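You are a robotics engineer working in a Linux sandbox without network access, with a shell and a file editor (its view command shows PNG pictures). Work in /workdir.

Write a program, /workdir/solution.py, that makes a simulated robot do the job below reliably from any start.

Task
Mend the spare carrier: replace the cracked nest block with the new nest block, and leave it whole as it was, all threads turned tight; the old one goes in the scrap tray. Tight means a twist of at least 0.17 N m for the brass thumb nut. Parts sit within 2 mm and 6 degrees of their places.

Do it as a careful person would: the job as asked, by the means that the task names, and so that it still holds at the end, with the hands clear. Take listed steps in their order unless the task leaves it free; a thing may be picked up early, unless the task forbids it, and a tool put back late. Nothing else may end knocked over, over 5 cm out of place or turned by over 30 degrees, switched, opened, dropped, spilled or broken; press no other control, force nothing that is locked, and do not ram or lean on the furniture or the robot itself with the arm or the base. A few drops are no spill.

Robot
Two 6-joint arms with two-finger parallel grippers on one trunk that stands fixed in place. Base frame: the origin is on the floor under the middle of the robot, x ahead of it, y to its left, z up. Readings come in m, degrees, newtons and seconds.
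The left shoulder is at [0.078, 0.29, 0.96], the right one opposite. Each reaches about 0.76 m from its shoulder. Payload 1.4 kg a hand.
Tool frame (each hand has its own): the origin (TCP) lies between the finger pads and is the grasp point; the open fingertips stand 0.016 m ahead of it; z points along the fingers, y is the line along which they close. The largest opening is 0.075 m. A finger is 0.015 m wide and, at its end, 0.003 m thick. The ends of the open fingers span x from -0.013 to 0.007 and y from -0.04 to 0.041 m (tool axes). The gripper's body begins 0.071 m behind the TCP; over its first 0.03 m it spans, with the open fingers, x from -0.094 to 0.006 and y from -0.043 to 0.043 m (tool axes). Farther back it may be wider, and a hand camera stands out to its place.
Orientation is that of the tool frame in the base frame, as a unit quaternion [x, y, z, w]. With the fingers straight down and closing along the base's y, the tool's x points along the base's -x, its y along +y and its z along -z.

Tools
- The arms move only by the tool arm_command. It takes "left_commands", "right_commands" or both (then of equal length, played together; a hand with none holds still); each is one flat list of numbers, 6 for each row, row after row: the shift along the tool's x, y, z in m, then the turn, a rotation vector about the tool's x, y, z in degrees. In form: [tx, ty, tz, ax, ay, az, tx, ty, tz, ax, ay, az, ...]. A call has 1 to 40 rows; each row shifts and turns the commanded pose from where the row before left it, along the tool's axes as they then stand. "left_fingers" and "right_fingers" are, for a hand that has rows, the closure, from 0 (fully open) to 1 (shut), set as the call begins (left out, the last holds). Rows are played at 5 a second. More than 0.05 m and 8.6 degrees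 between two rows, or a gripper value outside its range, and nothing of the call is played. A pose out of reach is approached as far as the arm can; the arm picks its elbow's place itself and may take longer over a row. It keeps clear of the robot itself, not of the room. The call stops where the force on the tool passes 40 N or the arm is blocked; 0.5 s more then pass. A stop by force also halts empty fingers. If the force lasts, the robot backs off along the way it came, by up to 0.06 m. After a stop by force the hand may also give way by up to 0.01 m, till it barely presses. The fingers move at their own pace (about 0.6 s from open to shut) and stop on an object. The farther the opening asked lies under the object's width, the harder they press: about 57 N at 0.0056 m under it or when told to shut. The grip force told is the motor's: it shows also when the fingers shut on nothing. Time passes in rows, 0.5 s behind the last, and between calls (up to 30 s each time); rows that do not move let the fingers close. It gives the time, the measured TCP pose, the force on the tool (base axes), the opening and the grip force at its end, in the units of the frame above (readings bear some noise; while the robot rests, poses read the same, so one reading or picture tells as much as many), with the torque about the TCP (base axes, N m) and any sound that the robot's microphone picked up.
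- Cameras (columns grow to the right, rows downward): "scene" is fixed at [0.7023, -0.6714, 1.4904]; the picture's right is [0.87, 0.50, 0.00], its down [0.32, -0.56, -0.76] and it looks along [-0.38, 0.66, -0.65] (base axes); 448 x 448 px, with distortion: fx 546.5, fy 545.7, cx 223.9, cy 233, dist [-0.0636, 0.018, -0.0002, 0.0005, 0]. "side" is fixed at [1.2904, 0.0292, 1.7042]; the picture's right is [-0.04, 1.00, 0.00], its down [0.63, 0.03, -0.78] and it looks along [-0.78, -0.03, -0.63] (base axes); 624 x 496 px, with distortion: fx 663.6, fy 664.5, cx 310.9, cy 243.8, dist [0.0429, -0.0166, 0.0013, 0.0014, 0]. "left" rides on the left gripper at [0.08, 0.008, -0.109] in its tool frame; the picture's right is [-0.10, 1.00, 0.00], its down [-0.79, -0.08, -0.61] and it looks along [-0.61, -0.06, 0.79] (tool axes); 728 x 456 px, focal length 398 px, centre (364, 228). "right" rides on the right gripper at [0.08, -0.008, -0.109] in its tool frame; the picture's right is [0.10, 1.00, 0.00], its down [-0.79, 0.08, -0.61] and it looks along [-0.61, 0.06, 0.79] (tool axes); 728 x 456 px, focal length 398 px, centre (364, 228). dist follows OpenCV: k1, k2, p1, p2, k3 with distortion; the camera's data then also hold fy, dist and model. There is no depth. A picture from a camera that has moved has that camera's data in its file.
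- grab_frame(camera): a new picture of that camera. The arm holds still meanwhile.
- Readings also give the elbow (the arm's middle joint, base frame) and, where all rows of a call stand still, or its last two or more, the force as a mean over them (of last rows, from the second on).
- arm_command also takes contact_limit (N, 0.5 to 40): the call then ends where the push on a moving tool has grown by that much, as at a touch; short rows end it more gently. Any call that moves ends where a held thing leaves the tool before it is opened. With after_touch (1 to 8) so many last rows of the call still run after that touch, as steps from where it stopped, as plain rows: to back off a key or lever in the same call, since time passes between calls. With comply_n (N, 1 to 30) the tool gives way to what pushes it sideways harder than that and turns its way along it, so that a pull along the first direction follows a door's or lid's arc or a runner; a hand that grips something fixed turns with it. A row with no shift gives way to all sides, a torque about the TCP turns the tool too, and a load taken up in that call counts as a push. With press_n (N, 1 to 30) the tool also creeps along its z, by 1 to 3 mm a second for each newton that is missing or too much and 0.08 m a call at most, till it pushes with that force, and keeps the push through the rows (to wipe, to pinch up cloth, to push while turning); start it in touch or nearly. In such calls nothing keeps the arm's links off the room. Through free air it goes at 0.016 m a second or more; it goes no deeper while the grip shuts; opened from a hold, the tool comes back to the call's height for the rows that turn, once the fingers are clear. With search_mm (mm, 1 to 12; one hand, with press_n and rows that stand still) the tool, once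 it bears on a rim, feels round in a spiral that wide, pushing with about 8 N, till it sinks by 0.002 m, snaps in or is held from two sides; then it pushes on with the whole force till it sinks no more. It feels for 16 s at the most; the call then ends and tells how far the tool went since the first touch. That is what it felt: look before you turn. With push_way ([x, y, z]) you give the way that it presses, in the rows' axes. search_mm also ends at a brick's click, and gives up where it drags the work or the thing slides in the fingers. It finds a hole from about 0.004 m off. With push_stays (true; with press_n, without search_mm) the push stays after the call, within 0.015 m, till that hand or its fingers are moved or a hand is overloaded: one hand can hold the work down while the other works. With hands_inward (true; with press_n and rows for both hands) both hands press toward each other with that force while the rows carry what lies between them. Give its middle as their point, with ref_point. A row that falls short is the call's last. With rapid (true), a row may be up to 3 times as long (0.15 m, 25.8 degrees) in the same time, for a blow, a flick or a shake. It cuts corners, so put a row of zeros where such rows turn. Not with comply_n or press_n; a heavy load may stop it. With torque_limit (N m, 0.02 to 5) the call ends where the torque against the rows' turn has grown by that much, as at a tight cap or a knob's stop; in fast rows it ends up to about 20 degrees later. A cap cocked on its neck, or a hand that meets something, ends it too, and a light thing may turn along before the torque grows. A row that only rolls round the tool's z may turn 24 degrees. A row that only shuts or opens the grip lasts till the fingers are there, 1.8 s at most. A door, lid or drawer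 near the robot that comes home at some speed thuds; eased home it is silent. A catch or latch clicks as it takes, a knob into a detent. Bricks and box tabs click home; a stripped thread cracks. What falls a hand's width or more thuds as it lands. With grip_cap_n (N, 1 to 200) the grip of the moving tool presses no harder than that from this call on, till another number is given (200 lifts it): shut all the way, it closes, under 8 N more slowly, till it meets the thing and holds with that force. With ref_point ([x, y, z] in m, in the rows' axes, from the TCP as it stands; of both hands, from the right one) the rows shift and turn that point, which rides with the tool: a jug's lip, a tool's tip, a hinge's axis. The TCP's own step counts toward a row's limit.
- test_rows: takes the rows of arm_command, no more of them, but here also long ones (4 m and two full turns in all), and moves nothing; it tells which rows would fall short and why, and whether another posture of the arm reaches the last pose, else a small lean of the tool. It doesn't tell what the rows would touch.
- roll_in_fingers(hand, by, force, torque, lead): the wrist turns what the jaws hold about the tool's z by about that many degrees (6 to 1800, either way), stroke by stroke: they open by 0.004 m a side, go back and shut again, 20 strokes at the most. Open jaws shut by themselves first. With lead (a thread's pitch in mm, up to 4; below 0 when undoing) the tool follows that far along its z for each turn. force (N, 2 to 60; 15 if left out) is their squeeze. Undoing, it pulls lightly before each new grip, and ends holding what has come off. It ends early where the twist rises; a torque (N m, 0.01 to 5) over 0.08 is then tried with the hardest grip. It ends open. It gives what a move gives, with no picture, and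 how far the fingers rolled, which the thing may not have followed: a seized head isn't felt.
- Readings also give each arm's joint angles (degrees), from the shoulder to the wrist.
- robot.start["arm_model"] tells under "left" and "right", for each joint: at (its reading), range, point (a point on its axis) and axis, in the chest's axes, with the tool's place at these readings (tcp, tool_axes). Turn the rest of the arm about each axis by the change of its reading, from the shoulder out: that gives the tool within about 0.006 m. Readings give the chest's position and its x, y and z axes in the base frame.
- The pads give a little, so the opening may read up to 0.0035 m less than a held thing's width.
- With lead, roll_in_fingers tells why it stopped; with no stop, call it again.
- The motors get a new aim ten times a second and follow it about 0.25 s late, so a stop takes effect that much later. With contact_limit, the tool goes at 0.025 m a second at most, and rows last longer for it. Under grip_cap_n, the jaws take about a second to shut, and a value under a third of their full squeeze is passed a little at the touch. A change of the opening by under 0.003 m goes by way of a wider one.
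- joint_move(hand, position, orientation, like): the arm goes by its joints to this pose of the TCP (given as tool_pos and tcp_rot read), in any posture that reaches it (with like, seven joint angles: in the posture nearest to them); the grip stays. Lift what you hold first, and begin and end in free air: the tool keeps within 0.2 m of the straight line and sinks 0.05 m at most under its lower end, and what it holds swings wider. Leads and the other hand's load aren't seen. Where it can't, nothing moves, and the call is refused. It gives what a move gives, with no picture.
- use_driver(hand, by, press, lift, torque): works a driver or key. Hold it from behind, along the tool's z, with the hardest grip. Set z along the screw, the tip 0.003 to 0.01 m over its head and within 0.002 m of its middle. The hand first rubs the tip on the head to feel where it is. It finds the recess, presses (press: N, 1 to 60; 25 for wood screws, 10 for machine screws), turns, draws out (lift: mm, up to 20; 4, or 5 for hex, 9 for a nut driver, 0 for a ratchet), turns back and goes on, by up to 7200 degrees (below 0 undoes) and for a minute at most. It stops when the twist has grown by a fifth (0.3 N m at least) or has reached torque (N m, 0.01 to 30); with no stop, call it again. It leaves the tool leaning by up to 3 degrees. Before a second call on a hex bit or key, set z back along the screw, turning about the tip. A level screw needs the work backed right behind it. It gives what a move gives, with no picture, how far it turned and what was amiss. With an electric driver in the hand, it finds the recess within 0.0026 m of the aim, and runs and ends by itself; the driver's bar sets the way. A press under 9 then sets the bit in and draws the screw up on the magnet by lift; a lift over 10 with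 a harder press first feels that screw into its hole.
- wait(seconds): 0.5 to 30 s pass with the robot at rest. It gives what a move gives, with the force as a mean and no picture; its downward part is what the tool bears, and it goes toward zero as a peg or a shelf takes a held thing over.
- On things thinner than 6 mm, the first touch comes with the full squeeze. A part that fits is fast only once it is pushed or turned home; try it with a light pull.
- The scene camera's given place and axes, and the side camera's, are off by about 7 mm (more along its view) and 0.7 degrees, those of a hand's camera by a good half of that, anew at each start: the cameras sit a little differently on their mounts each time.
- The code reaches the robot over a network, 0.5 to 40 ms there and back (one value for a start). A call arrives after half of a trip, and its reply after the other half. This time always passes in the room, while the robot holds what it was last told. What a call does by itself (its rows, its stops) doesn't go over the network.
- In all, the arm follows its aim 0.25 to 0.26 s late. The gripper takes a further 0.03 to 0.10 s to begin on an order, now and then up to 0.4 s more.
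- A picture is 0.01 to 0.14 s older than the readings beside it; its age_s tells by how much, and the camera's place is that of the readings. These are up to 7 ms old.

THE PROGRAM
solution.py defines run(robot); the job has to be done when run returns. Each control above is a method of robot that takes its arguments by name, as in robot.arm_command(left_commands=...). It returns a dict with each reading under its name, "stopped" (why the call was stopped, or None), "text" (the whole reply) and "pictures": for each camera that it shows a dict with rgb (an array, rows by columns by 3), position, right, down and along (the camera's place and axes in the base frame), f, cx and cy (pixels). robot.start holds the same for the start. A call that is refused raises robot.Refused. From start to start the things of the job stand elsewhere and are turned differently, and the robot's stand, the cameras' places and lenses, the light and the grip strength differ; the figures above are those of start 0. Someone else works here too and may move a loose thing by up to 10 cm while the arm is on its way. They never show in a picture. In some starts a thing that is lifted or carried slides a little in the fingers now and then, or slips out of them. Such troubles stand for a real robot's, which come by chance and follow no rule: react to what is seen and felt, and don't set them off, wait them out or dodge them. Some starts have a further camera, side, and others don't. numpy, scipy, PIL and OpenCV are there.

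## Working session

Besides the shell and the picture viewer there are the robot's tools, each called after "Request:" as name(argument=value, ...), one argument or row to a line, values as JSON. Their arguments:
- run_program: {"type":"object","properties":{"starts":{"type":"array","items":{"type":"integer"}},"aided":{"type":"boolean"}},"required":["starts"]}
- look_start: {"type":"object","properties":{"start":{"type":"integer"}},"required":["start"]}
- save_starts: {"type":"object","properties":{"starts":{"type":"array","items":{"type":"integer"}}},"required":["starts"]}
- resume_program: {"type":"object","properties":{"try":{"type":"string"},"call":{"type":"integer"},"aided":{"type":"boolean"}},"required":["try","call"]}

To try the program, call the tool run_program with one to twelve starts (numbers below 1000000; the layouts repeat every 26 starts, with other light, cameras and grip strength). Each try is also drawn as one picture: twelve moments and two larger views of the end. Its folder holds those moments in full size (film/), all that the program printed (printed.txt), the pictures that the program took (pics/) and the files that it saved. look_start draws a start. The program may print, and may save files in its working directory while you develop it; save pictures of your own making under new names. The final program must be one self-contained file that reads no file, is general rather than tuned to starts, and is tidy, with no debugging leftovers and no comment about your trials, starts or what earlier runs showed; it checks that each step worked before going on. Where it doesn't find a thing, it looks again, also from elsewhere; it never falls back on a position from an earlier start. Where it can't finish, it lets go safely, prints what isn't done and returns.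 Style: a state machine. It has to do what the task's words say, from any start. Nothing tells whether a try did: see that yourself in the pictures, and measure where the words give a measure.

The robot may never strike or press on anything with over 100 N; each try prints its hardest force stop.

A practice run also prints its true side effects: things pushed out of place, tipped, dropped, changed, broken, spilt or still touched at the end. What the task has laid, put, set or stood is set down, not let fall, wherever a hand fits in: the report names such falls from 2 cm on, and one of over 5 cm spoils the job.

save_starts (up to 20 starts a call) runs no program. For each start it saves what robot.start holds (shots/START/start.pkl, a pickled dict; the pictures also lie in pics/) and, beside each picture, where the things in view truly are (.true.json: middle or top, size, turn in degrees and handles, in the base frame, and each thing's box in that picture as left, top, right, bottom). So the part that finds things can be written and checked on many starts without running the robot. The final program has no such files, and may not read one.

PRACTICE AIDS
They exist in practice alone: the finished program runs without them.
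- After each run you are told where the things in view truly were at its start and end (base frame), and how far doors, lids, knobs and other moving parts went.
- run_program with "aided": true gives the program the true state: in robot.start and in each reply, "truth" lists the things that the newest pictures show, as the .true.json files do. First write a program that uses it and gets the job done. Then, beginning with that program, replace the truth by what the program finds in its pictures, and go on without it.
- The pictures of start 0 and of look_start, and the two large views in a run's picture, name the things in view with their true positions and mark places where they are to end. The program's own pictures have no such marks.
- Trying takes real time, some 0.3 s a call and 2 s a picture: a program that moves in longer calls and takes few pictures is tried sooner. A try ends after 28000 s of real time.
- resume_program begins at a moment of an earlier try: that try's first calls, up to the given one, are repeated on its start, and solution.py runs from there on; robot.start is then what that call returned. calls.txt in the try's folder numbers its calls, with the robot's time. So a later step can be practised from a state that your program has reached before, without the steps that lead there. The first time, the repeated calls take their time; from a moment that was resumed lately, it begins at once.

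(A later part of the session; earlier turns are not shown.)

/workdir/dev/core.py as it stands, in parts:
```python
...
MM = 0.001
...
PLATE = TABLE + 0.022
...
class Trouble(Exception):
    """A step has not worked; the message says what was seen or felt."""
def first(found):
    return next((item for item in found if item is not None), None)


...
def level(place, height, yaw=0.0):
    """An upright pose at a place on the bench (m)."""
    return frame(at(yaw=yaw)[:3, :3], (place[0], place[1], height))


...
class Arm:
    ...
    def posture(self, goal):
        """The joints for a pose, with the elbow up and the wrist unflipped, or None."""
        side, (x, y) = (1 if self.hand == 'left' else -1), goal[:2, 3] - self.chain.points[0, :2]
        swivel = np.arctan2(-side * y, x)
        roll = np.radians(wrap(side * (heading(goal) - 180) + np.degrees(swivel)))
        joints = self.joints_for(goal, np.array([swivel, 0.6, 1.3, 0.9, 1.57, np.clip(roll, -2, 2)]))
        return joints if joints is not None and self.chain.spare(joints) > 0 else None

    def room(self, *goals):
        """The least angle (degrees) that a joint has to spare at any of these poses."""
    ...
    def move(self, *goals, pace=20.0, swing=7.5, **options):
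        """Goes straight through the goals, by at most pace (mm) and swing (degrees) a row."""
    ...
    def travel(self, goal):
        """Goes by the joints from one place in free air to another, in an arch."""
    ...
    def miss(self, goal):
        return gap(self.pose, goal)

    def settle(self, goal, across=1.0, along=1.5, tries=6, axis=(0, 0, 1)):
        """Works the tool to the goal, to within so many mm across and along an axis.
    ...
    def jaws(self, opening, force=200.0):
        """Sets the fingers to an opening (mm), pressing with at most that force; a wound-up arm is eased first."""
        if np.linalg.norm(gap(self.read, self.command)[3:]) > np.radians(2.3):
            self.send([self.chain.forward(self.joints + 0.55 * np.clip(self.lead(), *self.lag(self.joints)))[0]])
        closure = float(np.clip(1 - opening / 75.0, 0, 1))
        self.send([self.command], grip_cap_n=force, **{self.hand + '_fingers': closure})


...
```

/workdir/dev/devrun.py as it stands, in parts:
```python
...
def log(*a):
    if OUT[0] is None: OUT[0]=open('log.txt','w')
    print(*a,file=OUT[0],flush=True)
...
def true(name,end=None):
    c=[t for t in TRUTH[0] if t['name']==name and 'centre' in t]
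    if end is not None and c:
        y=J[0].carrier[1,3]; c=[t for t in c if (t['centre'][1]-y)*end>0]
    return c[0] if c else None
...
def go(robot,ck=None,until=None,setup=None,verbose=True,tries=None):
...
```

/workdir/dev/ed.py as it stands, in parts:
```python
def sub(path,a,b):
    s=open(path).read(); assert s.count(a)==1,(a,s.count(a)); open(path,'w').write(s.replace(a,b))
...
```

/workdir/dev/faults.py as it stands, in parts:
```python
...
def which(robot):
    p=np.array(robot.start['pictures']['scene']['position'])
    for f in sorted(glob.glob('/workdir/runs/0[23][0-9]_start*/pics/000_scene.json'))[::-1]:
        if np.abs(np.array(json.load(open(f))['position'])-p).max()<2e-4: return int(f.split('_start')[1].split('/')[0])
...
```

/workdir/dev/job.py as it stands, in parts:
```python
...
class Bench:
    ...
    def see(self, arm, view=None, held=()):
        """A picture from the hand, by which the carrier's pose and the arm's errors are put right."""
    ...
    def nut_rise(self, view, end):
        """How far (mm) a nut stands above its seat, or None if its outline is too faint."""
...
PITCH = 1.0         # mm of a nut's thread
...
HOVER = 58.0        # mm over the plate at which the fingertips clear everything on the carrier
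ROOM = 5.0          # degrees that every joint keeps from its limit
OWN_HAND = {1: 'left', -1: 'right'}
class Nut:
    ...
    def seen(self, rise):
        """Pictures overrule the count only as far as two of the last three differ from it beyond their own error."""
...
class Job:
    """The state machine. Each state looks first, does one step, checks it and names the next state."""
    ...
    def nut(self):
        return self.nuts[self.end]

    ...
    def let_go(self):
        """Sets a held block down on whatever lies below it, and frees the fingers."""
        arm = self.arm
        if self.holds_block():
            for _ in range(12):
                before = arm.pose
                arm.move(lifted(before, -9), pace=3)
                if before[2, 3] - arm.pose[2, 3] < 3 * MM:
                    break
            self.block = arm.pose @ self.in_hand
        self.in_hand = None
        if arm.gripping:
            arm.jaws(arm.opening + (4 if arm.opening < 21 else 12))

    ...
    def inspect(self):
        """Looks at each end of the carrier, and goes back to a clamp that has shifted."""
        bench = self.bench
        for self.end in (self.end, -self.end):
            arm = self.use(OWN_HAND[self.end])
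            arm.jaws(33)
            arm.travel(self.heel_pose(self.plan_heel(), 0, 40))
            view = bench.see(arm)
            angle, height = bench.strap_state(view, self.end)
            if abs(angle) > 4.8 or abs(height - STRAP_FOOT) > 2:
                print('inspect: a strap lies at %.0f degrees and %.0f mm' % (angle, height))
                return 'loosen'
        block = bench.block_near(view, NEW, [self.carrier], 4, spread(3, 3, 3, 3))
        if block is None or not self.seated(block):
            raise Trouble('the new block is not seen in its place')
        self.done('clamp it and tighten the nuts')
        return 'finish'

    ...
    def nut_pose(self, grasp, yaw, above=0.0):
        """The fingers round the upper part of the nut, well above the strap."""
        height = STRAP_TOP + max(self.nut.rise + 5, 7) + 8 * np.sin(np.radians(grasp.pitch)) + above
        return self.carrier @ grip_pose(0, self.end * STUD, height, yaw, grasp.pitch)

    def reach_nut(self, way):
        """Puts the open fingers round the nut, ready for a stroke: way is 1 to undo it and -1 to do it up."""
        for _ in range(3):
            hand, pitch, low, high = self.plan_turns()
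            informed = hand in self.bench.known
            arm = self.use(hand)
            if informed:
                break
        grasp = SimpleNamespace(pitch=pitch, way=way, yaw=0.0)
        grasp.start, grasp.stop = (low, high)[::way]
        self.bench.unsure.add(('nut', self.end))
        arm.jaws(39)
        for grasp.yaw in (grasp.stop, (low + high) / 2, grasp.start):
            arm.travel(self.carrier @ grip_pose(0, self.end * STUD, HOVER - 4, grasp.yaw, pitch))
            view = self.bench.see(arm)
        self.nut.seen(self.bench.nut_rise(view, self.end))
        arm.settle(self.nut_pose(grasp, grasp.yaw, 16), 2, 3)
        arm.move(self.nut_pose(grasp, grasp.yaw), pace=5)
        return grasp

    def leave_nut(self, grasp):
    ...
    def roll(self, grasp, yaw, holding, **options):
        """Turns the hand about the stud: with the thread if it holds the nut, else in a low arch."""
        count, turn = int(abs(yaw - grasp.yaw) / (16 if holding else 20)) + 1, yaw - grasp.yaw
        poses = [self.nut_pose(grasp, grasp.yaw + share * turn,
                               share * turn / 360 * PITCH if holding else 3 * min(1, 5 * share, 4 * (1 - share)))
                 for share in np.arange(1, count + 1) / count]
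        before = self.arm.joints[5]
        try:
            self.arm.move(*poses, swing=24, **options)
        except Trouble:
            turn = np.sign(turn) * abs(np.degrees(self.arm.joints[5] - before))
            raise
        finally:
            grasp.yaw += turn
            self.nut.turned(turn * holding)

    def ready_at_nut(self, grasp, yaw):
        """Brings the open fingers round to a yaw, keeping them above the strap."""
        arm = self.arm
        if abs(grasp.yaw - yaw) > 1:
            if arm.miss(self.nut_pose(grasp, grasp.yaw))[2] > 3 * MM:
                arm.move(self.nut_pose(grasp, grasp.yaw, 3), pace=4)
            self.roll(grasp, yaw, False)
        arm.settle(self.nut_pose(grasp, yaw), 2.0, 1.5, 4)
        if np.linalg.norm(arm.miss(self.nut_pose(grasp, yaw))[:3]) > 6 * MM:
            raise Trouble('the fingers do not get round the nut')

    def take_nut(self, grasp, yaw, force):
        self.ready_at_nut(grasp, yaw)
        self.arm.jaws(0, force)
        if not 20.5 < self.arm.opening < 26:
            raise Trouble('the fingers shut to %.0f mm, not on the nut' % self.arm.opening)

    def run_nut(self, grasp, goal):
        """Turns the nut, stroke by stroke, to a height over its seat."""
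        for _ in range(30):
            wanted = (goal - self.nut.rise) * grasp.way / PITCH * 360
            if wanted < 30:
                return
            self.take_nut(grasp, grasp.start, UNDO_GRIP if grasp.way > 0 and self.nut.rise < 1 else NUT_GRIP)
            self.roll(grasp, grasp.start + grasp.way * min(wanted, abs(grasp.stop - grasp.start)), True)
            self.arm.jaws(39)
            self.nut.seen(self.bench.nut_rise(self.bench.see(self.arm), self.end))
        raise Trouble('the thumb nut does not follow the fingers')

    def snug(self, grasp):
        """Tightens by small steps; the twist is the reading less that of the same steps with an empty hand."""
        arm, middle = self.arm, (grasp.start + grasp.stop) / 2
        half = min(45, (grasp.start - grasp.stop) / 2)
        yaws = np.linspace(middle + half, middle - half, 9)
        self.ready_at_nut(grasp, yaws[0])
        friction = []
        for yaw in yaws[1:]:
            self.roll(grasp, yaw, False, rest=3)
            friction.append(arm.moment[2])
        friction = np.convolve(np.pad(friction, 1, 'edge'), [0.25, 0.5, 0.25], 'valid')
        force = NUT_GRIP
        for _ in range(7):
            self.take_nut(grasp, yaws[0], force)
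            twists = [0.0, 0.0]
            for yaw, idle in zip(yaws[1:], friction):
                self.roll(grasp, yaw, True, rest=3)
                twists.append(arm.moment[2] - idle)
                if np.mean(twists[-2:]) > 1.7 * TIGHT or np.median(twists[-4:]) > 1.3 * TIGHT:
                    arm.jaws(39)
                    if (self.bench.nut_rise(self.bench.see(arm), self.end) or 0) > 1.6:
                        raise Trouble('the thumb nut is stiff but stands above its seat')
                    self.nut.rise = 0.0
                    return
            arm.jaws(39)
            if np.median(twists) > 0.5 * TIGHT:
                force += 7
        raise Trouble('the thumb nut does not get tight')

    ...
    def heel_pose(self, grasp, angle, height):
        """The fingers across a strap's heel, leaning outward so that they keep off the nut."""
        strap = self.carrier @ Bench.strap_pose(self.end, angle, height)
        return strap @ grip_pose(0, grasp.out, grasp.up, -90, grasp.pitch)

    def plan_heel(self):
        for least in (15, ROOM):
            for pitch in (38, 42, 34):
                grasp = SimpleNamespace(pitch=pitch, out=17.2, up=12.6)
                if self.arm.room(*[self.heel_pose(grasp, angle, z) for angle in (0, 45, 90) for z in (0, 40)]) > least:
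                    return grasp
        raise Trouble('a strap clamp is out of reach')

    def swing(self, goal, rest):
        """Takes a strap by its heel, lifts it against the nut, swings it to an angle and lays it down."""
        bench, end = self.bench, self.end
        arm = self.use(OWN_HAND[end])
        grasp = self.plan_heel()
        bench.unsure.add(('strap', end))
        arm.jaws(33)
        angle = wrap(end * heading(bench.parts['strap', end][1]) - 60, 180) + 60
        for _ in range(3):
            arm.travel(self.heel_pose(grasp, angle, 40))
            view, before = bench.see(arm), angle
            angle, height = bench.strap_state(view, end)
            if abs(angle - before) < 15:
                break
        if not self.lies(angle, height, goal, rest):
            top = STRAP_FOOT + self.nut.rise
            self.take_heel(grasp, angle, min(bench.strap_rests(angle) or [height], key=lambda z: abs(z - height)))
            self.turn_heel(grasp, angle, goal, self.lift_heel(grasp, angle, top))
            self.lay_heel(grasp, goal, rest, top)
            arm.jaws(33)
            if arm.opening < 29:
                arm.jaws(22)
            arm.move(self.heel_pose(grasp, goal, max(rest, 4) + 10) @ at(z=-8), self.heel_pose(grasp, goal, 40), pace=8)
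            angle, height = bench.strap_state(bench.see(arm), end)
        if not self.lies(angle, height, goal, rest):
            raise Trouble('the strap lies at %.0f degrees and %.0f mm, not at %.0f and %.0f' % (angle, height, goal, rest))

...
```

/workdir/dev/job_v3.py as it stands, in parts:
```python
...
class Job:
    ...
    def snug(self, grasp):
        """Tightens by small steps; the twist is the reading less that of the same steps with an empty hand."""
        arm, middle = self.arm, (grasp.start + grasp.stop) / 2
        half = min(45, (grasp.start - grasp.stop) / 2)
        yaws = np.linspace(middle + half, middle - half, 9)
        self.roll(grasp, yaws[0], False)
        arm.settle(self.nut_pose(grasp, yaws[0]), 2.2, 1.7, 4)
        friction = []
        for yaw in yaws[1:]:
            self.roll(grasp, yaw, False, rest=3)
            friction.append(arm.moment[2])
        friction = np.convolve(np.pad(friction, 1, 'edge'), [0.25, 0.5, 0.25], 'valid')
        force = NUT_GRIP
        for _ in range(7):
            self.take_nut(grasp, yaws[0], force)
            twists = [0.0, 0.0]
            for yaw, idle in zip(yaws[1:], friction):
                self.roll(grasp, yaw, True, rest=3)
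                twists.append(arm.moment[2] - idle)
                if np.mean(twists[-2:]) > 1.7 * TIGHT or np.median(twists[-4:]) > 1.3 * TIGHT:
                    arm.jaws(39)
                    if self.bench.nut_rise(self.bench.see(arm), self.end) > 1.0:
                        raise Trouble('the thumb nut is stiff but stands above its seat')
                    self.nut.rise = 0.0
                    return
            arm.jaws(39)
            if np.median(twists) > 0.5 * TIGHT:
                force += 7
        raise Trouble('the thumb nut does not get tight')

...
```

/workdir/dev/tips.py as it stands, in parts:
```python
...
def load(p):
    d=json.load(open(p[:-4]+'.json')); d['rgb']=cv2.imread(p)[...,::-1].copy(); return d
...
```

```bash
cd /workdir; cat > /tmp/reach2.py <<'EOF'
import sys,pickle,glob,json; sys.path.append('/workdir/dev')
from job import *
np.set_printoptions(suppress=True,linewidth=200,precision=0)
for s in ('2','22','0'):
    st=pickle.load(open(f'/workdir/shots/{s}/start.pkl','rb'))
    tr=json.load(open(glob.glob(f'/workdir/shots/{s}/pics/*scene*.true.json')[0])); tr=tr.get('things',tr) if isinstance(tr,dict) else tr
    C=[t for t in tr if t['name']=='spare carrier'][0]
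    j=Job(SimpleNamespace(start=st,Refused=Exception))
    for end in (1,-1):
        j.end=end; arm=j.arm=j.arms[OWN_HAND[end]]
        print('start',s,'end',end,C['centre'])
        for yaw in (-20,-10,-5,0,3,6,10,15,20,30):
            j.bench.carrier=level(np.array(C['centre'][:2]),PLATE,yaw)
            row=[]
            for pitch in (30,34,38,42,46):
                g=SimpleNamespace(pitch=pitch,out=17.2,up=12.6)
                row.append([round(min(arm.room(j.heel_pose(g,a,z)) for z in (0,40))) for a in (0,45,90)])
            g=SimpleNamespace(pitch=38,out=17.2,up=12.6)
            q=[arm.posture(j.heel_pose(g,a,40)) for a in (0,90)]
            print('  ',yaw,row,[None if x is None else np.degrees(x).round() for x in q])
print(np.degrees(arm.chain.limits) if hasattr(arm.chain,'limits') else vars(arm.chain).keys())
EOF
python3 /tmp/reach2.py | cut -c1-220; sed -n 450,488p dev/core.py
```

```text
start 2 end 1 [0.518, 0.11, 0.828]
   -20 [[-90, 40, 57], [-90, 45, 63], [-90, 50, 67], [-90, 53, 62], [-90, 49, 57]] [None, array([ 16.,  23., 104.,  15.,  87.,  -3.])]
   -10 [[8, 48, 60], [7, 54, 65], [6, 59, 65], [5, 58, 60], [3, 55, 55]] [array([  5.,  56.,  46.,  82.,  52., -96.]), array([ 18.,  22., 106.,  14.,  95.,   6.])]
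   -5 [[15, 52, 59], [15, 58, 66], [15, 64, 64], [15, 62, 59], [14, 59, 54]] [array([  5.,  49.,  57.,  73.,  52., -90.]), array([ 19.,  21., 107.,  15.,  99.,  11.])]
   0 [[21, 55, 59], [22, 61, 65], [23, 67, 64], [24, 63, 59], [24, 59, 54]] [array([  5.,  44.,  67.,  65.,  52., -83.]), array([ 21.,  21., 107.,  16., 103.,  17.])]
   3 [[25, 56, 58], [26, 62, 65], [28, 66, 64], [29, 61, 59], [30, 57, 55]] [array([  6.,  42.,  71.,  60.,  52., -79.]), array([ 22.,  21., 107.,  17., 105.,  20.])]
   6 [[28, 58, 57], [30, 64, 64], [32, 64, 64], [33, 59, 60], [35, 55, 55]] [array([  6.,  39.,  76.,  56.,  53., -75.]), array([ 22.,  21., 106.,  18., 107.,  23.])]
   10 [[33, 59, 56], [35, 66, 62], [37, 62, 65], [40, 57, 60], [41, 53, 56]] [array([  6.,  36.,  81.,  51.,  54., -70.]), array([ 24.,  21., 106.,  20., 110.,  28.])]
   15 [[38, 61, 54], [41, 65, 60], [44, 60, 65], [47, 55, 62], [45, 50, 58]] [array([  7.,  32.,  88.,  44.,  55., -63.]), array([ 25.,  22., 105.,  23., 113.,  33.])]
   20 [[42, 62, 52], [46, 63, 57], [50, 58, 62], [51, 53, 58], [47, 48, 55]] [array([  7.,  29.,  93.,  38.,  57., -57.]), array([ 26.,  23., 103.,  26., 116.,  39.])]
   30 [[50, 63, 45], [55, 61, 50], [60, 56, 54], [56, 51, 52], [53, 46, 49]] [array([  9.,  23., 103.,  28.,  62., -44.]), array([ 29.,  26.,  98.,  34., 122.,  52.])]
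start 2 end -1 [0.518, 0.11, 0.828]
   -20 [[19, 26, -90], [28, 35, -90], [35, 43, -5], [42, 50, 4], [48, 56, 11]] [array([ 34.,  44.,  70.,  34.,  69., -30.]), array([ 48.,  64.,  30.,  69., 125.,  63.])]
   -10 [[4, 25, -10], [15, 35, 5], [23, 42, 14], [30, 50, 21], [37, 56, 28]] [array([ 32.,  50.,  58.,  44.,  63., -42.]), array([ 47.,  55.,  49.,  53., 121.,  50.])]
   -5 [[-10, 24, -2], [5, 33, 11], [15, 41, 19], [22, 48, 27], [29, 55, 33]] [array([ 31.,  54.,  50.,  51.,  60., -48.]), array([ 46.,  52.,  54.,  47., 118.,  44.])]
   0 [[-90, 21, 3], [-14, 31, 15], [3, 39, 23], [12, 47, 31], [19, 53, 37]] [array([ 30.,  61.,  38.,  60.,  58., -54.]), array([ 45.,  50.,  58.,  42., 116.,  38.])]
   3 [[-90, 19, 5], [-90, 29, 16], [-11, 38, 25], [2, 45, 33], [11, 52, 39]] [array([ 30.,  68.,  24.,  69.,  57., -58.]), array([ 44.,  49.,  60.,  40., 114.,  34.])]
   6 [[-90, 17, 6], [-90, 28, 18], [-90, 36, 27], [-16, 44, 34], [0, 50, 41]] [None, array([ 43.,  49.,  62.,  38., 112.,  31.])]
   10 [[-90, 13, 7], [-90, 24, 19], [-90, 33, 28], [-90, 41, 36], [-90, 48, 42]] [None, array([ 42.,  48.,  63.,  36., 109.,  27.])]
   15 [[-90, 7, 7], [-90, 20, 20], [-90, 29, 29], [-90, 37, 37], [-90, 44, 44]] [None, array([ 41.,  47.,  64.,  33., 106.,  21.])]
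   20 [[-90, -2, 7], [-90, 13, 20], [-90, 23, 29], [-90, 32, 38], [-90, 39, 45]] [None, array([ 40.,  47.,  64.,  32., 102.,  16.])]
   30 [[-90, -90, 3], [-90, -13, 18], [-90, 7, 28], [-90, 17, 37], [-90, 25, 44]] [None, array([38., 48., 63., 31., 95.,  7.])]
start 22 end 1 [0.468, 0.11, 0.828]
   -20 [[9, 47, 63], [7, 52, 59], [4, 56, 54], [1, 53, 49], [-90, 50, 45]] [array([   7.,   50.,   57.,   84.,   53., -107.]), array([ 18.,  14., 117.,  11.,  89.,  -2.])]
   -10 [[20, 54, 62], [19, 59, 57], [17, 61, 52], [15, 57, 47], [12, 54, 43]] [array([  6.,  41.,  73.,  69.,  52., -95.]), array([ 21.,  12., 119.,  11.,  97.,   8.])]
   -5 [[25, 57, 61], [25, 61, 56], [23, 57, 52], [21, 53, 47], [19, 49, 43]] [array([  6.,  36.,  80.,  63.,  52., -89.]), array([ 22.,  12., 119.,  12., 100.,  14.])]
   0 [[30, 59, 61], [31, 58, 56], [30, 54, 52], [28, 50, 47], [26, 46, 43]] [array([  6.,  32.,  87.,  56.,  52., -82.]), array([ 24.,  12., 119.,  14., 104.,  19.])]
   3 [[33, 61, 61], [34, 57, 56], [34, 52, 52], [32, 48, 48], [31, 44, 43]] [array([  6.,  30.,  90.,  53.,  53., -78.]), array([ 25.,  12., 119.,  15., 107.,  22.])]
   6 [[36, 60, 60], [38, 55, 57], [38, 51, 52], [36, 46, 48], [35, 42, 44]] [array([  6.,  28.,  94.,  49.,  53., -74.]), array([ 26.,  12., 118.,  16., 109.,  26.])]
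   10 [[40, 58, 59], [42, 54, 57], [43, 49, 53], [42, 45, 49], [41, 40, 45]] [array([  7.,  25.,  98.,  44.,  54., -69.]), array([ 27.,  13., 117.,  18., 112.,  31.])]
   15 [[44, 57, 57], [47, 52, 58], [50, 47, 54], [49, 43, 51], [45, 38, 47]] [array([  7.,  22., 103.,  38.,  55., -62.]), array([ 28.,  13., 116.,  21., 115.,  37.])]
   20 [[48, 55, 54], [51, 50, 59], [55, 46, 56], [51, 41, 53], [47, 37, 50]] [array([  8.,  18., 108.,  33.,  57., -56.]), array([ 30.,  14., 114.,  25., 118.,  43.])]
   30 [[55, 54, 48], [58, 49, 51], [54, 44, 55], [51, 40, 51], [48, 35, 47]] [array([ 11.,  13., 116.,  24.,  62., -43.]), array([ 33.,  17., 109.,  33., 123.,  57.])]
start 22 end -1 [0.468, 0.11, 0.828]
   -20 [[39, 42, 10], [46, 49, 15], [52, 55, 19], [57, 61, 23], [63, 67, 26]] [array([ 37.,  34.,  87.,  26.,  71., -27.]), array([ 53.,  52.,  54.,  61., 126.,  68.])]
   -10 [[31, 42, 20], [38, 49, 26], [43, 56, 31], [49, 62, 36], [54, 68, 40]] [array([ 35.,  39.,  78.,  34.,  64., -38.]), array([ 51.,  45.,  66.,  48., 123.,  55.])]
   -5 [[26, 41, 23], [32, 49, 30], [38, 55, 35], [43, 62, 40], [48, 67, 45]] [array([ 34.,  42.,  73.,  39.,  61., -44.]), array([ 50.,  43.,  70.,  42., 120.,  48.])]
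   0 [[19, 40, 26], [26, 47, 33], [32, 54, 38], [37, 60, 44], [41, 66, 49]] [array([ 33.,  45.,  67.,  45.,  59., -51.]), array([ 49.,  41.,  73.,  38., 118.,  42.])]
   3 [[15, 39, 27], [21, 46, 34], [27, 53, 40], [32, 59, 46], [37, 65, 51]] [array([ 32.,  48.,  62.,  49.,  58., -54.]), array([ 48.,  41.,  75.,  35., 116.,  38.])]
   6 [[9, 37, 28], [16, 45, 35], [22, 52, 42], [27, 58, 47], [31, 64, 53]] [array([ 32.,  50.,  57.,  54.,  56., -58.]), array([ 47.,  40.,  77.,  33., 114.,  35.])]
   10 [[-1, 35, 29], [7, 43, 36], [13, 50, 43], [18, 56, 49], [23, 62, 55]] [array([ 32.,  55.,  48.,  61.,  55., -63.]), array([ 47.,  39.,  78.,  31., 112.,  30.])]
   15 [[-90, 32, 30], [-14, 40, 37], [-3, 47, 44], [4, 53, 51], [9, 59, 56]] [array([ 31.,  63.,  32.,  72.,  54., -70.]), array([ 45.,  39.,  79.,  28., 108.,  25.])]
   20 [[-90, 28, 30], [-90, 36, 38], [-90, 43, 45], [-90, 49, 51], [-90, 55, 57]] [None, array([ 44.,  38.,  80.,  26., 105.,  20.])]
   30 [[-90, 17, 28], [-90, 26, 37], [-90, 33, 45], [-90, 40, 51], [-90, 45, 58]] [None, array([42., 39., 80., 24., 97., 10.])]
start 0 end 1 [0.468, 0.01, 0.828]
   -20 [[11, 50, 59], [11, 56, 65], [10, 61, 66], [10, 60, 61], [8, 57, 56]] [array([ 18.,  54.,  50.,  78.,  52., -92.]), array([ 32.,  22., 105.,  15.,  97.,   9.])]
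   -10 [[24, 56, 58], [25, 62, 64], [27, 67, 65], [28, 63, 61], [29, 58, 56]] [array([ 19.,  43.,  69.,  61.,  52., -79.]), array([ 34.,  22., 105.,  17., 105.,  20.])]
   -5 [[30, 58, 56], [32, 64, 62], [34, 64, 66], [36, 59, 61], [38, 55, 57]] [array([ 19.,  38.,  77.,  54.,  53., -73.]), array([ 36.,  22., 105.,  19., 108.,  25.])]
   0 [[35, 60, 54], [38, 66, 60], [41, 62, 66], [43, 57, 62], [44, 52, 58]] [array([ 19.,  35.,  84.,  47.,  54., -66.]), array([ 37.,  23., 104.,  22., 112.,  31.])]
   3 [[38, 61, 53], [41, 66, 59], [44, 61, 64], [48, 56, 61], [45, 51, 58]] [array([ 20.,  32.,  87.,  44.,  55., -62.]), array([ 38.,  23., 103.,  23., 114.,  34.])]
   6 [[41, 61, 52], [44, 65, 57], [48, 59, 62], [51, 55, 59], [47, 50, 56]] [array([ 20.,  30.,  91.,  40.,  56., -58.]), array([ 39.,  24., 102.,  25., 116.,  38.])]
   10 [[44, 62, 49], [48, 63, 54], [52, 58, 60], [52, 53, 57], [49, 49, 53]] [array([ 21.,  28.,  95.,  36.,  58., -53.]), array([ 40.,  25., 100.,  28., 118.,  43.])]
   15 [[48, 62, 46], [53, 62, 51], [57, 57, 55], [55, 52, 54], [51, 48, 50]] [array([ 22.,  25.,  99.,  31.,  60., -46.]), array([ 41.,  26.,  98.,  33., 121.,  50.])]
   20 [[52, 62, 43], [57, 62, 47], [61, 57, 50], [58, 52, 51], [55, 47, 47]] [array([ 23.,  22., 104.,  26.,  63., -40.]), array([ 42.,  28.,  95.,  38., 123.,  56.])]
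   30 [[57, 61, 35], [63, 62, 37], [61, 57, 39], [56, 53, 41], [52, 48, 40]] [array([ 26.,  18., 110.,  19.,  70., -28.]), array([ 44.,  32.,  87.,  49., 126.,  70.])]
start 0 end -1 [0.468, 0.01, 0.828]
   -20 [[52, 61, 40], [57, 65, 44], [63, 60, 47], [59, 55, 50], [56, 50, 47]] [array([ 26.,  24., 102.,  25.,  65., -38.]), array([ 44.,  31.,  90.,  41., 124.,  59.])]
   -10 [[44, 61, 47], [49, 66, 52], [53, 61, 57], [53, 56, 56], [50, 51, 52]] [array([ 23.,  29.,  93.,  35.,  59., -50.]), array([ 42.,  27.,  96.,  31., 119.,  45.])]
   -5 [[40, 60, 50], [44, 67, 55], [48, 62, 61], [51, 57, 59], [47, 53, 56]] [array([ 23.,  32.,  88.,  40.,  57., -57.]), array([ 41.,  26.,  98.,  27., 116.,  39.])]
   0 [[35, 59, 52], [38, 66, 58], [42, 64, 64], [45, 59, 62], [45, 55, 59]] [array([ 22.,  36.,  82.,  46.,  55., -63.]), array([ 39.,  25., 100.,  24., 113.,  33.])]
   3 [[32, 58, 53], [35, 65, 60], [38, 66, 66], [41, 61, 64], [43, 56, 61]] [array([ 21.,  38.,  78.,  50.,  54., -67.]), array([ 39.,  25., 101.,  22., 111.,  29.])]
   6 [[29, 57, 55], [31, 63, 61], [34, 67, 66], [36, 62, 65], [38, 58, 60]] [array([ 21.,  40.,  74.,  54.,  54., -71.]), array([ 38.,  25., 101.,  21., 109.,  26.])]
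   10 [[24, 55, 56], [26, 61, 61], [28, 66, 67], [29, 65, 64], [31, 60, 60]] [array([ 21.,  44.,  67.,  60.,  53., -76.]), array([ 37.,  24., 102.,  19., 106.,  22.])]
   15 [[18, 52, 55], [19, 58, 61], [20, 63, 67], [20, 65, 64], [21, 63, 59]] [array([ 21.,  49.,  58.,  68.,  52., -83.]), array([ 35.,  24., 102.,  17., 102.,  16.])]
   20 [[10, 48, 55], [11, 54, 61], [11, 59, 67], [10, 62, 64], [10, 59, 59]] [array([ 21.,  55.,  47.,  77.,  52., -89.]), array([ 34.,  25., 102.,  16.,  99.,  11.])]
   30 [[-90, 40, 53], [-90, 45, 59], [-90, 50, 65], [-90, 54, 65], [-90, 52, 60]] [None, array([ 32.,  26., 100.,  16.,  91.,   1.])]
[[-148.  173.]
 [ -88.  118.]
 [   2.  175.]
 [ -88.   88.]
 [   2.  178.]
 [-112.  112.]]
class Chain:
    """The kinematics of the six moving joints."""
    JOINTS = [0, 1, 3, 4, 5, 6]

    def __init__(self, start, hand):
        model, chest = start['arm_model'][hand], frame(np.array(start['chest axes']).T, start['chest position'])
        self.zero = np.radians(model['at'])[self.JOINTS]
        self.limits = np.radians(model['range'])[self.JOINTS]
        self.limits[5] *= 0.95
        self.points = apply(chest, model['point'])[self.JOINTS]
        axes = (np.array(model['axis']) @ chest[:3, :3].T)[self.JOINTS]
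        self.axes = axes / np.linalg.norm(axes, axis=1, keepdims=True)
        tool = chest @ frame(np.array(model['tool_axes']).T, model['tcp'])
        self.tool = frame(Rotation.from_matrix(tool[:3, :3]).as_matrix(), tool[:3, 3])

    def forward(self, joints):
        """The tool's pose and its Jacobian."""
        moved, points, axes = np.eye(4), np.zeros((6, 3)), np.zeros((6, 3))
        for i, (point, axis) in enumerate(zip(self.points, self.axes)):
            points[i], axes[i] = apply(moved, point), moved[:3, :3] @ axis
            turn = rotation(axis * (joints[i] - self.zero[i]))
            moved = moved @ frame(turn, point - turn @ point)
        pose = moved @ self.tool
        return pose, np.vstack([np.cross(axes, pose[:3, 3] - points).T, axes.T])

    def spare(self, joints):
        """The least angle (degrees) between a joint and its limit."""
        return np.degrees(np.minimum(joints - self.limits[:, 0], self.limits[:, 1] - joints).min())

    def solve(self, goal, joints):
        for _ in range(40):
            pose, jacobian = self.forward(joints)
            miss = gap(pose, goal)
            if np.abs(miss).max() < 1e-5:
                return joints
            step = np.linalg.solve(jacobian.T @ jacobian + 1e-5 * np.eye(6), jacobian.T @ miss)
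            joints = joints + step * min(1, 0.3 / np.abs(step).max())
        return None
```

```bash
cd /workdir; cat dev/ed.py; cat > /tmp/e1.py <<'EOF'
import sys; sys.path.append('/workdir/dev')
from ed import *
sub(j,'''ROOM = 5.0  ''','''OVER_NUT = 10.0     # mm that the open fingers are lifted from a nut before they turn
ROOM = 5.0  ''')
sub(j,'''        """Puts the open fingers round the nut, ready for a stroke: way is 1 to undo it and -1 to do it up."""''',
'''        """Puts the open fingers over the nut, ready for a stroke: way is 1 to undo it and -1 to do it up."""''')
sub(j,'''        arm.settle(self.nut_pose(grasp, grasp.yaw, 16), 2, 3)
        arm.move(self.nut_pose(grasp, grasp.yaw), pace=5)
        return grasp
''','''        arm.settle(self.nut_pose(grasp, grasp.yaw, 16), 2, 3)
        return grasp
''')
sub(j,'''        """Turns the hand about the stud: with the thread if it holds the nut, else in a low arch."""
        count, turn = int(abs(yaw - grasp.yaw) / (16 if holding else 20)) + 1, yaw - grasp.yaw
        poses = [self.nut_pose(grasp, grasp.yaw + share * turn,
                               share * turn / 360 * PITCH if holding else 3 * min(1, 5 * share, 4 * (1 - share)))
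                 for share in np.arange(1, count + 1) / count]
''','''        """Turns the hand about the stud: with the thread if it holds the nut, else above it."""
        count, turn = int(abs(yaw - grasp.yaw) / (16 if holding else 20)) + 1, yaw - grasp.yaw
        poses = [self.nut_pose(grasp, grasp.yaw + share * turn, share * turn / 360 * PITCH if holding else OVER_NUT)
                 for share in np.arange(1, count + 1) / count]
''')
a=open(j).read(); i=a.index('    def ready_at_nut'); k=a.index('    def run_nut')
a=a[:i]+'''    def take_nut(self, grasp, yaw, force):
        """Turns the open fingers to a yaw above the nut, lowers them round it and grips it."""
        arm, grip = self.arm, self.nut_pose(grasp, yaw)
        if abs(grasp.yaw - yaw) > 1:
            self.roll(grasp, yaw, False)
        arm.settle(self.nut_pose(grasp, yaw, OVER_NUT), 4, 8, 3)
        arm.move(grip, pace=5)
        arm.settle(grip, 2.0, 1.5, 4)
        if np.linalg.norm(arm.miss(grip)[:3]) > 6 * MM:
            raise Trouble('the fingers do not get round the nut')
        arm.jaws(0, force)
        if not 20.5 < arm.opening < 26:
            raise Trouble('the fingers shut to %.0f mm, not on the nut' % arm.opening)

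    def release_nut(self, grasp):
        """Lets go of the nut and lifts the fingers clear of the strap and the block; gives the nut's rise as seen."""
        arm, above = self.arm, self.nut_pose(grasp, grasp.yaw, OVER_NUT)
        arm.jaws(39)
        arm.move(above, pace=5)
        rise = self.bench.nut_rise(self.bench.see(arm), self.end)
        arm.settle(self.nut_pose(grasp, grasp.yaw, OVER_NUT), 4, 3, 4)
        return rise

'''+a[k:]
open(j,'w').write(a)
sub(j,'''        arm, above = self.arm, self.nut_pose(grasp, grasp.yaw, OVER_NUT)
        arm.jaws(39)
        arm.move(above, pace=5)
''','''        arm = self.arm
        arm.jaws(39)
        arm.move(self.nut_pose(grasp, grasp.yaw, OVER_NUT), pace=5)
''')
sub(j,'''            self.arm.jaws(39)
            self.nut.seen(self.bench.nut_rise(self.bench.see(self.arm), self.end))
''','''            self.nut.seen(self.release_nut(grasp))
''')
sub(j,'''        self.ready_at_nut(grasp, yaws[0])
        friction = []''','''        self.roll(grasp, yaws[0], False)
        arm.settle(self.nut_pose(grasp, yaws[0], OVER_NUT), 2, 2, 4)
        friction = []''')
sub(j,'''                    arm.jaws(39)
                    if (self.bench.nut_rise(self.bench.see(arm), self.end) or 0) > 1.6:''','''                    if (self.release_nut(grasp) or 0) > 1.6:''')
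sub(j,'''            arm.jaws(39)
            if np.median(twists)''','''            self.release_nut(grasp)
            if np.median(twists)''')
sub(j,'''        for least in (15, ROOM):
            for pitch in (38, 42, 34):
                grasp = SimpleNamespace(pitch=pitch, out=17.2, up=12.6)
                if self.arm.room(*[self.heel_pose(grasp, angle, z) for angle in (0, 45, 90) for z in (0, 40)]) > least:
                    return grasp
        raise Trouble('a strap clamp is out of reach')
''','''        """The grasp of a strap's heel that leaves the joints room; a flatter one only where the arm is stretched."""
        for least, pitches in ((15, (38, 42, 34)), (ROOM, (38, 42, 34, 46)), (-ROOM, (46, 42, 38, 34))):
            for pitch in pitches:
                grasp = SimpleNamespace(pitch=pitch, out=17.2, up=12.6)
                if self.arm.room(*[self.heel_pose(grasp, angle, z) for angle in angles for z in (0, 40)]) > least:
                    return grasp
        return None
''')
sub(j,'''    def plan_heel(self):''','''    def plan_heel(self, angles):''')
sub(j,'''        grasp = self.plan_heel()
''','''        grasp = self.plan_heel((0, 45, 90))
        if grasp is None:
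            raise Trouble('a strap clamp is out of reach')
''')
sub(j,'''            arm.travel(self.heel_pose(self.plan_heel(), 0, 40))
''','''            lookout = first(self.heel_pose(grasp, angle, 40) for angle in (0, 20, 40, 60)
                            for grasp in [self.plan_heel((angle,))] if grasp)
            if lookout is None:
                raise Trouble('a strap clamp is out of sight')
            arm.travel(lookout)
''')
EOF
python3 /tmp/e1.py; diff dev/job_v6.py dev/job.py; sed -n 18,22p dev/core.py; cat dev/faults.py | head -80
```

```text
def sub(path,a,b):
    s=open(path).read(); assert s.count(a)==1,(a,s.count(a)); open(path,'w').write(s.replace(a,b))
c='/workdir/dev/core.py'; j='/workdir/dev/job.py'; d='/workdir/dev/devrun.py'
178a179
> OVER_NUT = 10.0     # mm that the open fingers are lifted from a nut before they turn
513c514,518
<             arm.travel(self.heel_pose(self.plan_heel(), 0, 40))
---
>             lookout = first(self.heel_pose(grasp, angle, 40) for angle in (0, 20, 40, 60)
>                             for grasp in [self.plan_heel((angle,))] if grasp)
>             if lookout is None:
>                 raise Trouble('a strap clamp is out of sight')
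>             arm.travel(lookout)
550c555
<         """Puts the open fingers round the nut, ready for a stroke: way is 1 to undo it and -1 to do it up."""
---
>         """Puts the open fingers over the nut, ready for a stroke: way is 1 to undo it and -1 to do it up."""
566d570
<         arm.move(self.nut_pose(grasp, grasp.yaw), pace=5)
575c579
<         """Turns the hand about the stud: with the thread if it holds the nut, else in a low arch."""
---
>         """Turns the hand about the stud: with the thread if it holds the nut, else above it."""
577,578c581
<         poses = [self.nut_pose(grasp, grasp.yaw + share * turn,
<                                share * turn / 360 * PITCH if holding else 3 * min(1, 5 * share, 4 * (1 - share)))
---
>         poses = [self.nut_pose(grasp, grasp.yaw + share * turn, share * turn / 360 * PITCH if holding else OVER_NUT)
590,592c593,595
<     def ready_at_nut(self, grasp, yaw):
<         """Brings the open fingers round to a yaw, keeping them above the strap."""
<         arm = self.arm
---
>     def take_nut(self, grasp, yaw, force):
>         """Turns the open fingers to a yaw above the nut, lowers them round it and grips it."""
>         arm, grip = self.arm, self.nut_pose(grasp, yaw)
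594,595d596
<             if arm.miss(self.nut_pose(grasp, grasp.yaw))[2] > 3 * MM:
<                 arm.move(self.nut_pose(grasp, grasp.yaw, 3), pace=4)
597,598c598,601
<         arm.settle(self.nut_pose(grasp, yaw), 2.0, 1.5, 4)
<         if np.linalg.norm(arm.miss(self.nut_pose(grasp, yaw))[:3]) > 6 * MM:
---
>         arm.settle(self.nut_pose(grasp, yaw, OVER_NUT), 4, 8, 3)
>         arm.move(grip, pace=5)
>         arm.settle(grip, 2.0, 1.5, 4)
>         if np.linalg.norm(arm.miss(grip)[:3]) > 6 * MM:
599a603,605
>         arm.jaws(0, force)
>         if not 20.5 < arm.opening < 26:
>             raise Trouble('the fingers shut to %.0f mm, not on the nut' % arm.opening)
601,605c607,614
<     def take_nut(self, grasp, yaw, force):
<         self.ready_at_nut(grasp, yaw)
<         self.arm.jaws(0, force)
<         if not 20.5 < self.arm.opening < 26:
<             raise Trouble('the fingers shut to %.0f mm, not on the nut' % self.arm.opening)
---
>     def release_nut(self, grasp):
>         """Lets go of the nut and lifts the fingers clear of the strap and the block; gives the nut's rise as seen."""
>         arm = self.arm
>         arm.jaws(39)
>         arm.move(self.nut_pose(grasp, grasp.yaw, OVER_NUT), pace=5)
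>         rise = self.bench.nut_rise(self.bench.see(arm), self.end)
>         arm.settle(self.nut_pose(grasp, grasp.yaw, OVER_NUT), 4, 3, 4)
>         return rise
615,616c624
<             self.arm.jaws(39)
<             self.nut.seen(self.bench.nut_rise(self.bench.see(self.arm), self.end))
---
>             self.nut.seen(self.release_nut(grasp))
624c632,633
<         self.ready_at_nut(grasp, yaws[0])
---
>         self.roll(grasp, yaws[0], False)
>         arm.settle(self.nut_pose(grasp, yaws[0], OVER_NUT), 2, 2, 4)
638,639c647
<                     arm.jaws(39)
<                     if (self.bench.nut_rise(self.bench.see(arm), self.end) or 0) > 1.6:
---
>                     if (self.release_nut(grasp) or 0) > 1.6:
643c651
<             arm.jaws(39)
---
>             self.release_nut(grasp)
655,657c663,666
<     def plan_heel(self):
<         for least in (15, ROOM):
<             for pitch in (38, 42, 34):
---
>     def plan_heel(self, angles):
>         """The grasp of a strap's heel that leaves the joints room; a flatter one only where the arm is stretched."""
>         for least, pitches in ((15, (38, 42, 34)), (ROOM, (38, 42, 34, 46)), (-ROOM, (46, 42, 38, 34))):
>             for pitch in pitches:
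659c668
<                 if self.arm.room(*[self.heel_pose(grasp, angle, z) for angle in (0, 45, 90) for z in (0, 40)]) > least:
---
>                 if self.arm.room(*[self.heel_pose(grasp, angle, z) for angle in angles for z in (0, 40)]) > least:
661c670
<         raise Trouble('a strap clamp is out of reach')
---
>         return None
667c676,678
<         grasp = self.plan_heel()
---
>         grasp = self.plan_heel((0, 45, 90))
>         if grasp is None:
>             raise Trouble('a strap clamp is out of reach')
def first(found):
    return next((item for item in found if item is not None), None)


# ---------------------------------------------------------------- poses
from devrun import *
import json,glob
def which(robot):
    p=np.array(robot.start['pictures']['scene']['position'])
    for f in sorted(glob.glob('/workdir/runs/0[23][0-9]_start*/pics/000_scene.json'))[::-1]:
        if np.abs(np.array(json.load(open(f))['position'])-p).max()<2e-4: return int(f.split('_start')[1].split('/')[0])
def drop(colour,test,state=None):
    """lets the block go where test(x,y,z rel. carrier) first holds"""
    follow=Arm.follow; armed=[True]
    def f(arm,path,*a,**k):
        j=J[0]
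        if armed[0] and j.wanted==colour and j.holds_block() and arm is j.arm and (state is None or j.state==state):
            for i,q in enumerate(path):
                o=offset(nudged(arm.chain.forward(q)[0],arm.correction(q))@j.in_hand,j.carrier)
                if test(*o[:3]):
                    armed[0]=False; follow(arm,path[:i+1],*a,**k)
                    log('   FAULT drop at',offset(arm.pose@j.in_hand,j.carrier).round(0))
                    arm.jaws(52); arm.move(lifted(arm.pose,6)); arm.jaws(0,50); arm.command,arm.astray=arm.read,True
                    raise Trouble('the held thing has left')
        return follow(arm,path,*a,**k)
    Arm.follow=f
def strap_slip(state,angle):
    th=Job.turn_heel; armed=[True]
    def f(j,grasp,a,goal,h):
        if armed[0] and j.state==state:
            armed[0]=False; th(j,grasp,a,angle,h); log('   FAULT strap let go at',angle)
            j.arm.jaws(27); j.arm.move(j.arm.pose@at(z=-16)); j.arm.jaws(0,55); j.arm.command,j.arm.astray=j.arm.read,True
            raise Trouble('the held thing has left')
        return th(j,grasp,a,goal,h)
    Job.turn_heel=f
def before(state,action,nth=1,wanted=None):
    step=Job.step; cnt=[0]
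    def f(j):
        if j.state==state and wanted in (None,j.wanted):
            cnt[0]+=1
            if cnt[0]==nth: log('   FAULT before',state); action(j)
        return step(j)
    Job.step=f
def shift_carrier(x,y,yaw=0):
    def a(j):
        b=j.bench; b.carrier=b.carrier@at(x,y,0,yaw)
        for h in b.known: b.known[h]=b.known[h]@at(x,y,0,yaw)
    return a
def shift_tray(x,y):
    def a(j): j.tray=nudged(j.tray,[x*MM,y*MM,0,0,0,0])
    return a
def shift_block(x,y):
    fb=Job.find_block; armed=[True]
    def f(j):
        fb(j)
        if armed[0] and j.wanted==NEW: armed[0]=False; log('   FAULT block'); j.block=nudged(j.block,[x*MM,y*MM,0,0,0,0])
    Job.find_block=f
def force_hand_over(colour):
    pp=Job.plan_pick; armed=[True]
    def f(j):
        r=pp(j)
        if armed[0] and j.wanted==colour: armed[0]=False; log('   FAULT indirect'); return (*r[:3],False)
        return r
    Job.plan_pick=f
def fail_inspect():
    ss=Bench.strap_state; armed=[True]
    def f(b,v,e):
        r=ss(b,v,e)
        if armed[0] and J[0].state=='inspect' and e==1: armed[0]=False; log('   FAULT inspect'); return 9.0,r[1]
        return r
    Bench.strap_state=f
def lose_tray(times):
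    tn=Bench.tray_near; left=[times]; ft=Job.find_tray
    def f(b,*a,**k):
        if left[0] and J[0].state=='scrap': log('   FAULT tray hidden'); return None
        return tn(b,*a,**k)
    def g(j):
        try: ft(j)
        finally:
            if j.state=='scrap': left[0]=max(0,left[0]-1)
    Bench.tray_near=f; Job.find_tray=g
```

```bash
cd /workdir; cat > solution.py <<'EOF'
import sys; sys.path.append('/workdir/dev')
from faults import *
def run(robot):
    s=which(robot); log('start',s)
    if s in (210,104,116,119):
        Job.plan_heel=lambda j,angles: SimpleNamespace(pitch=46,out=17.2,up=12.6)
    go(robot,tries=4,verbose=False)
EOF
```

```text
(no output)
```

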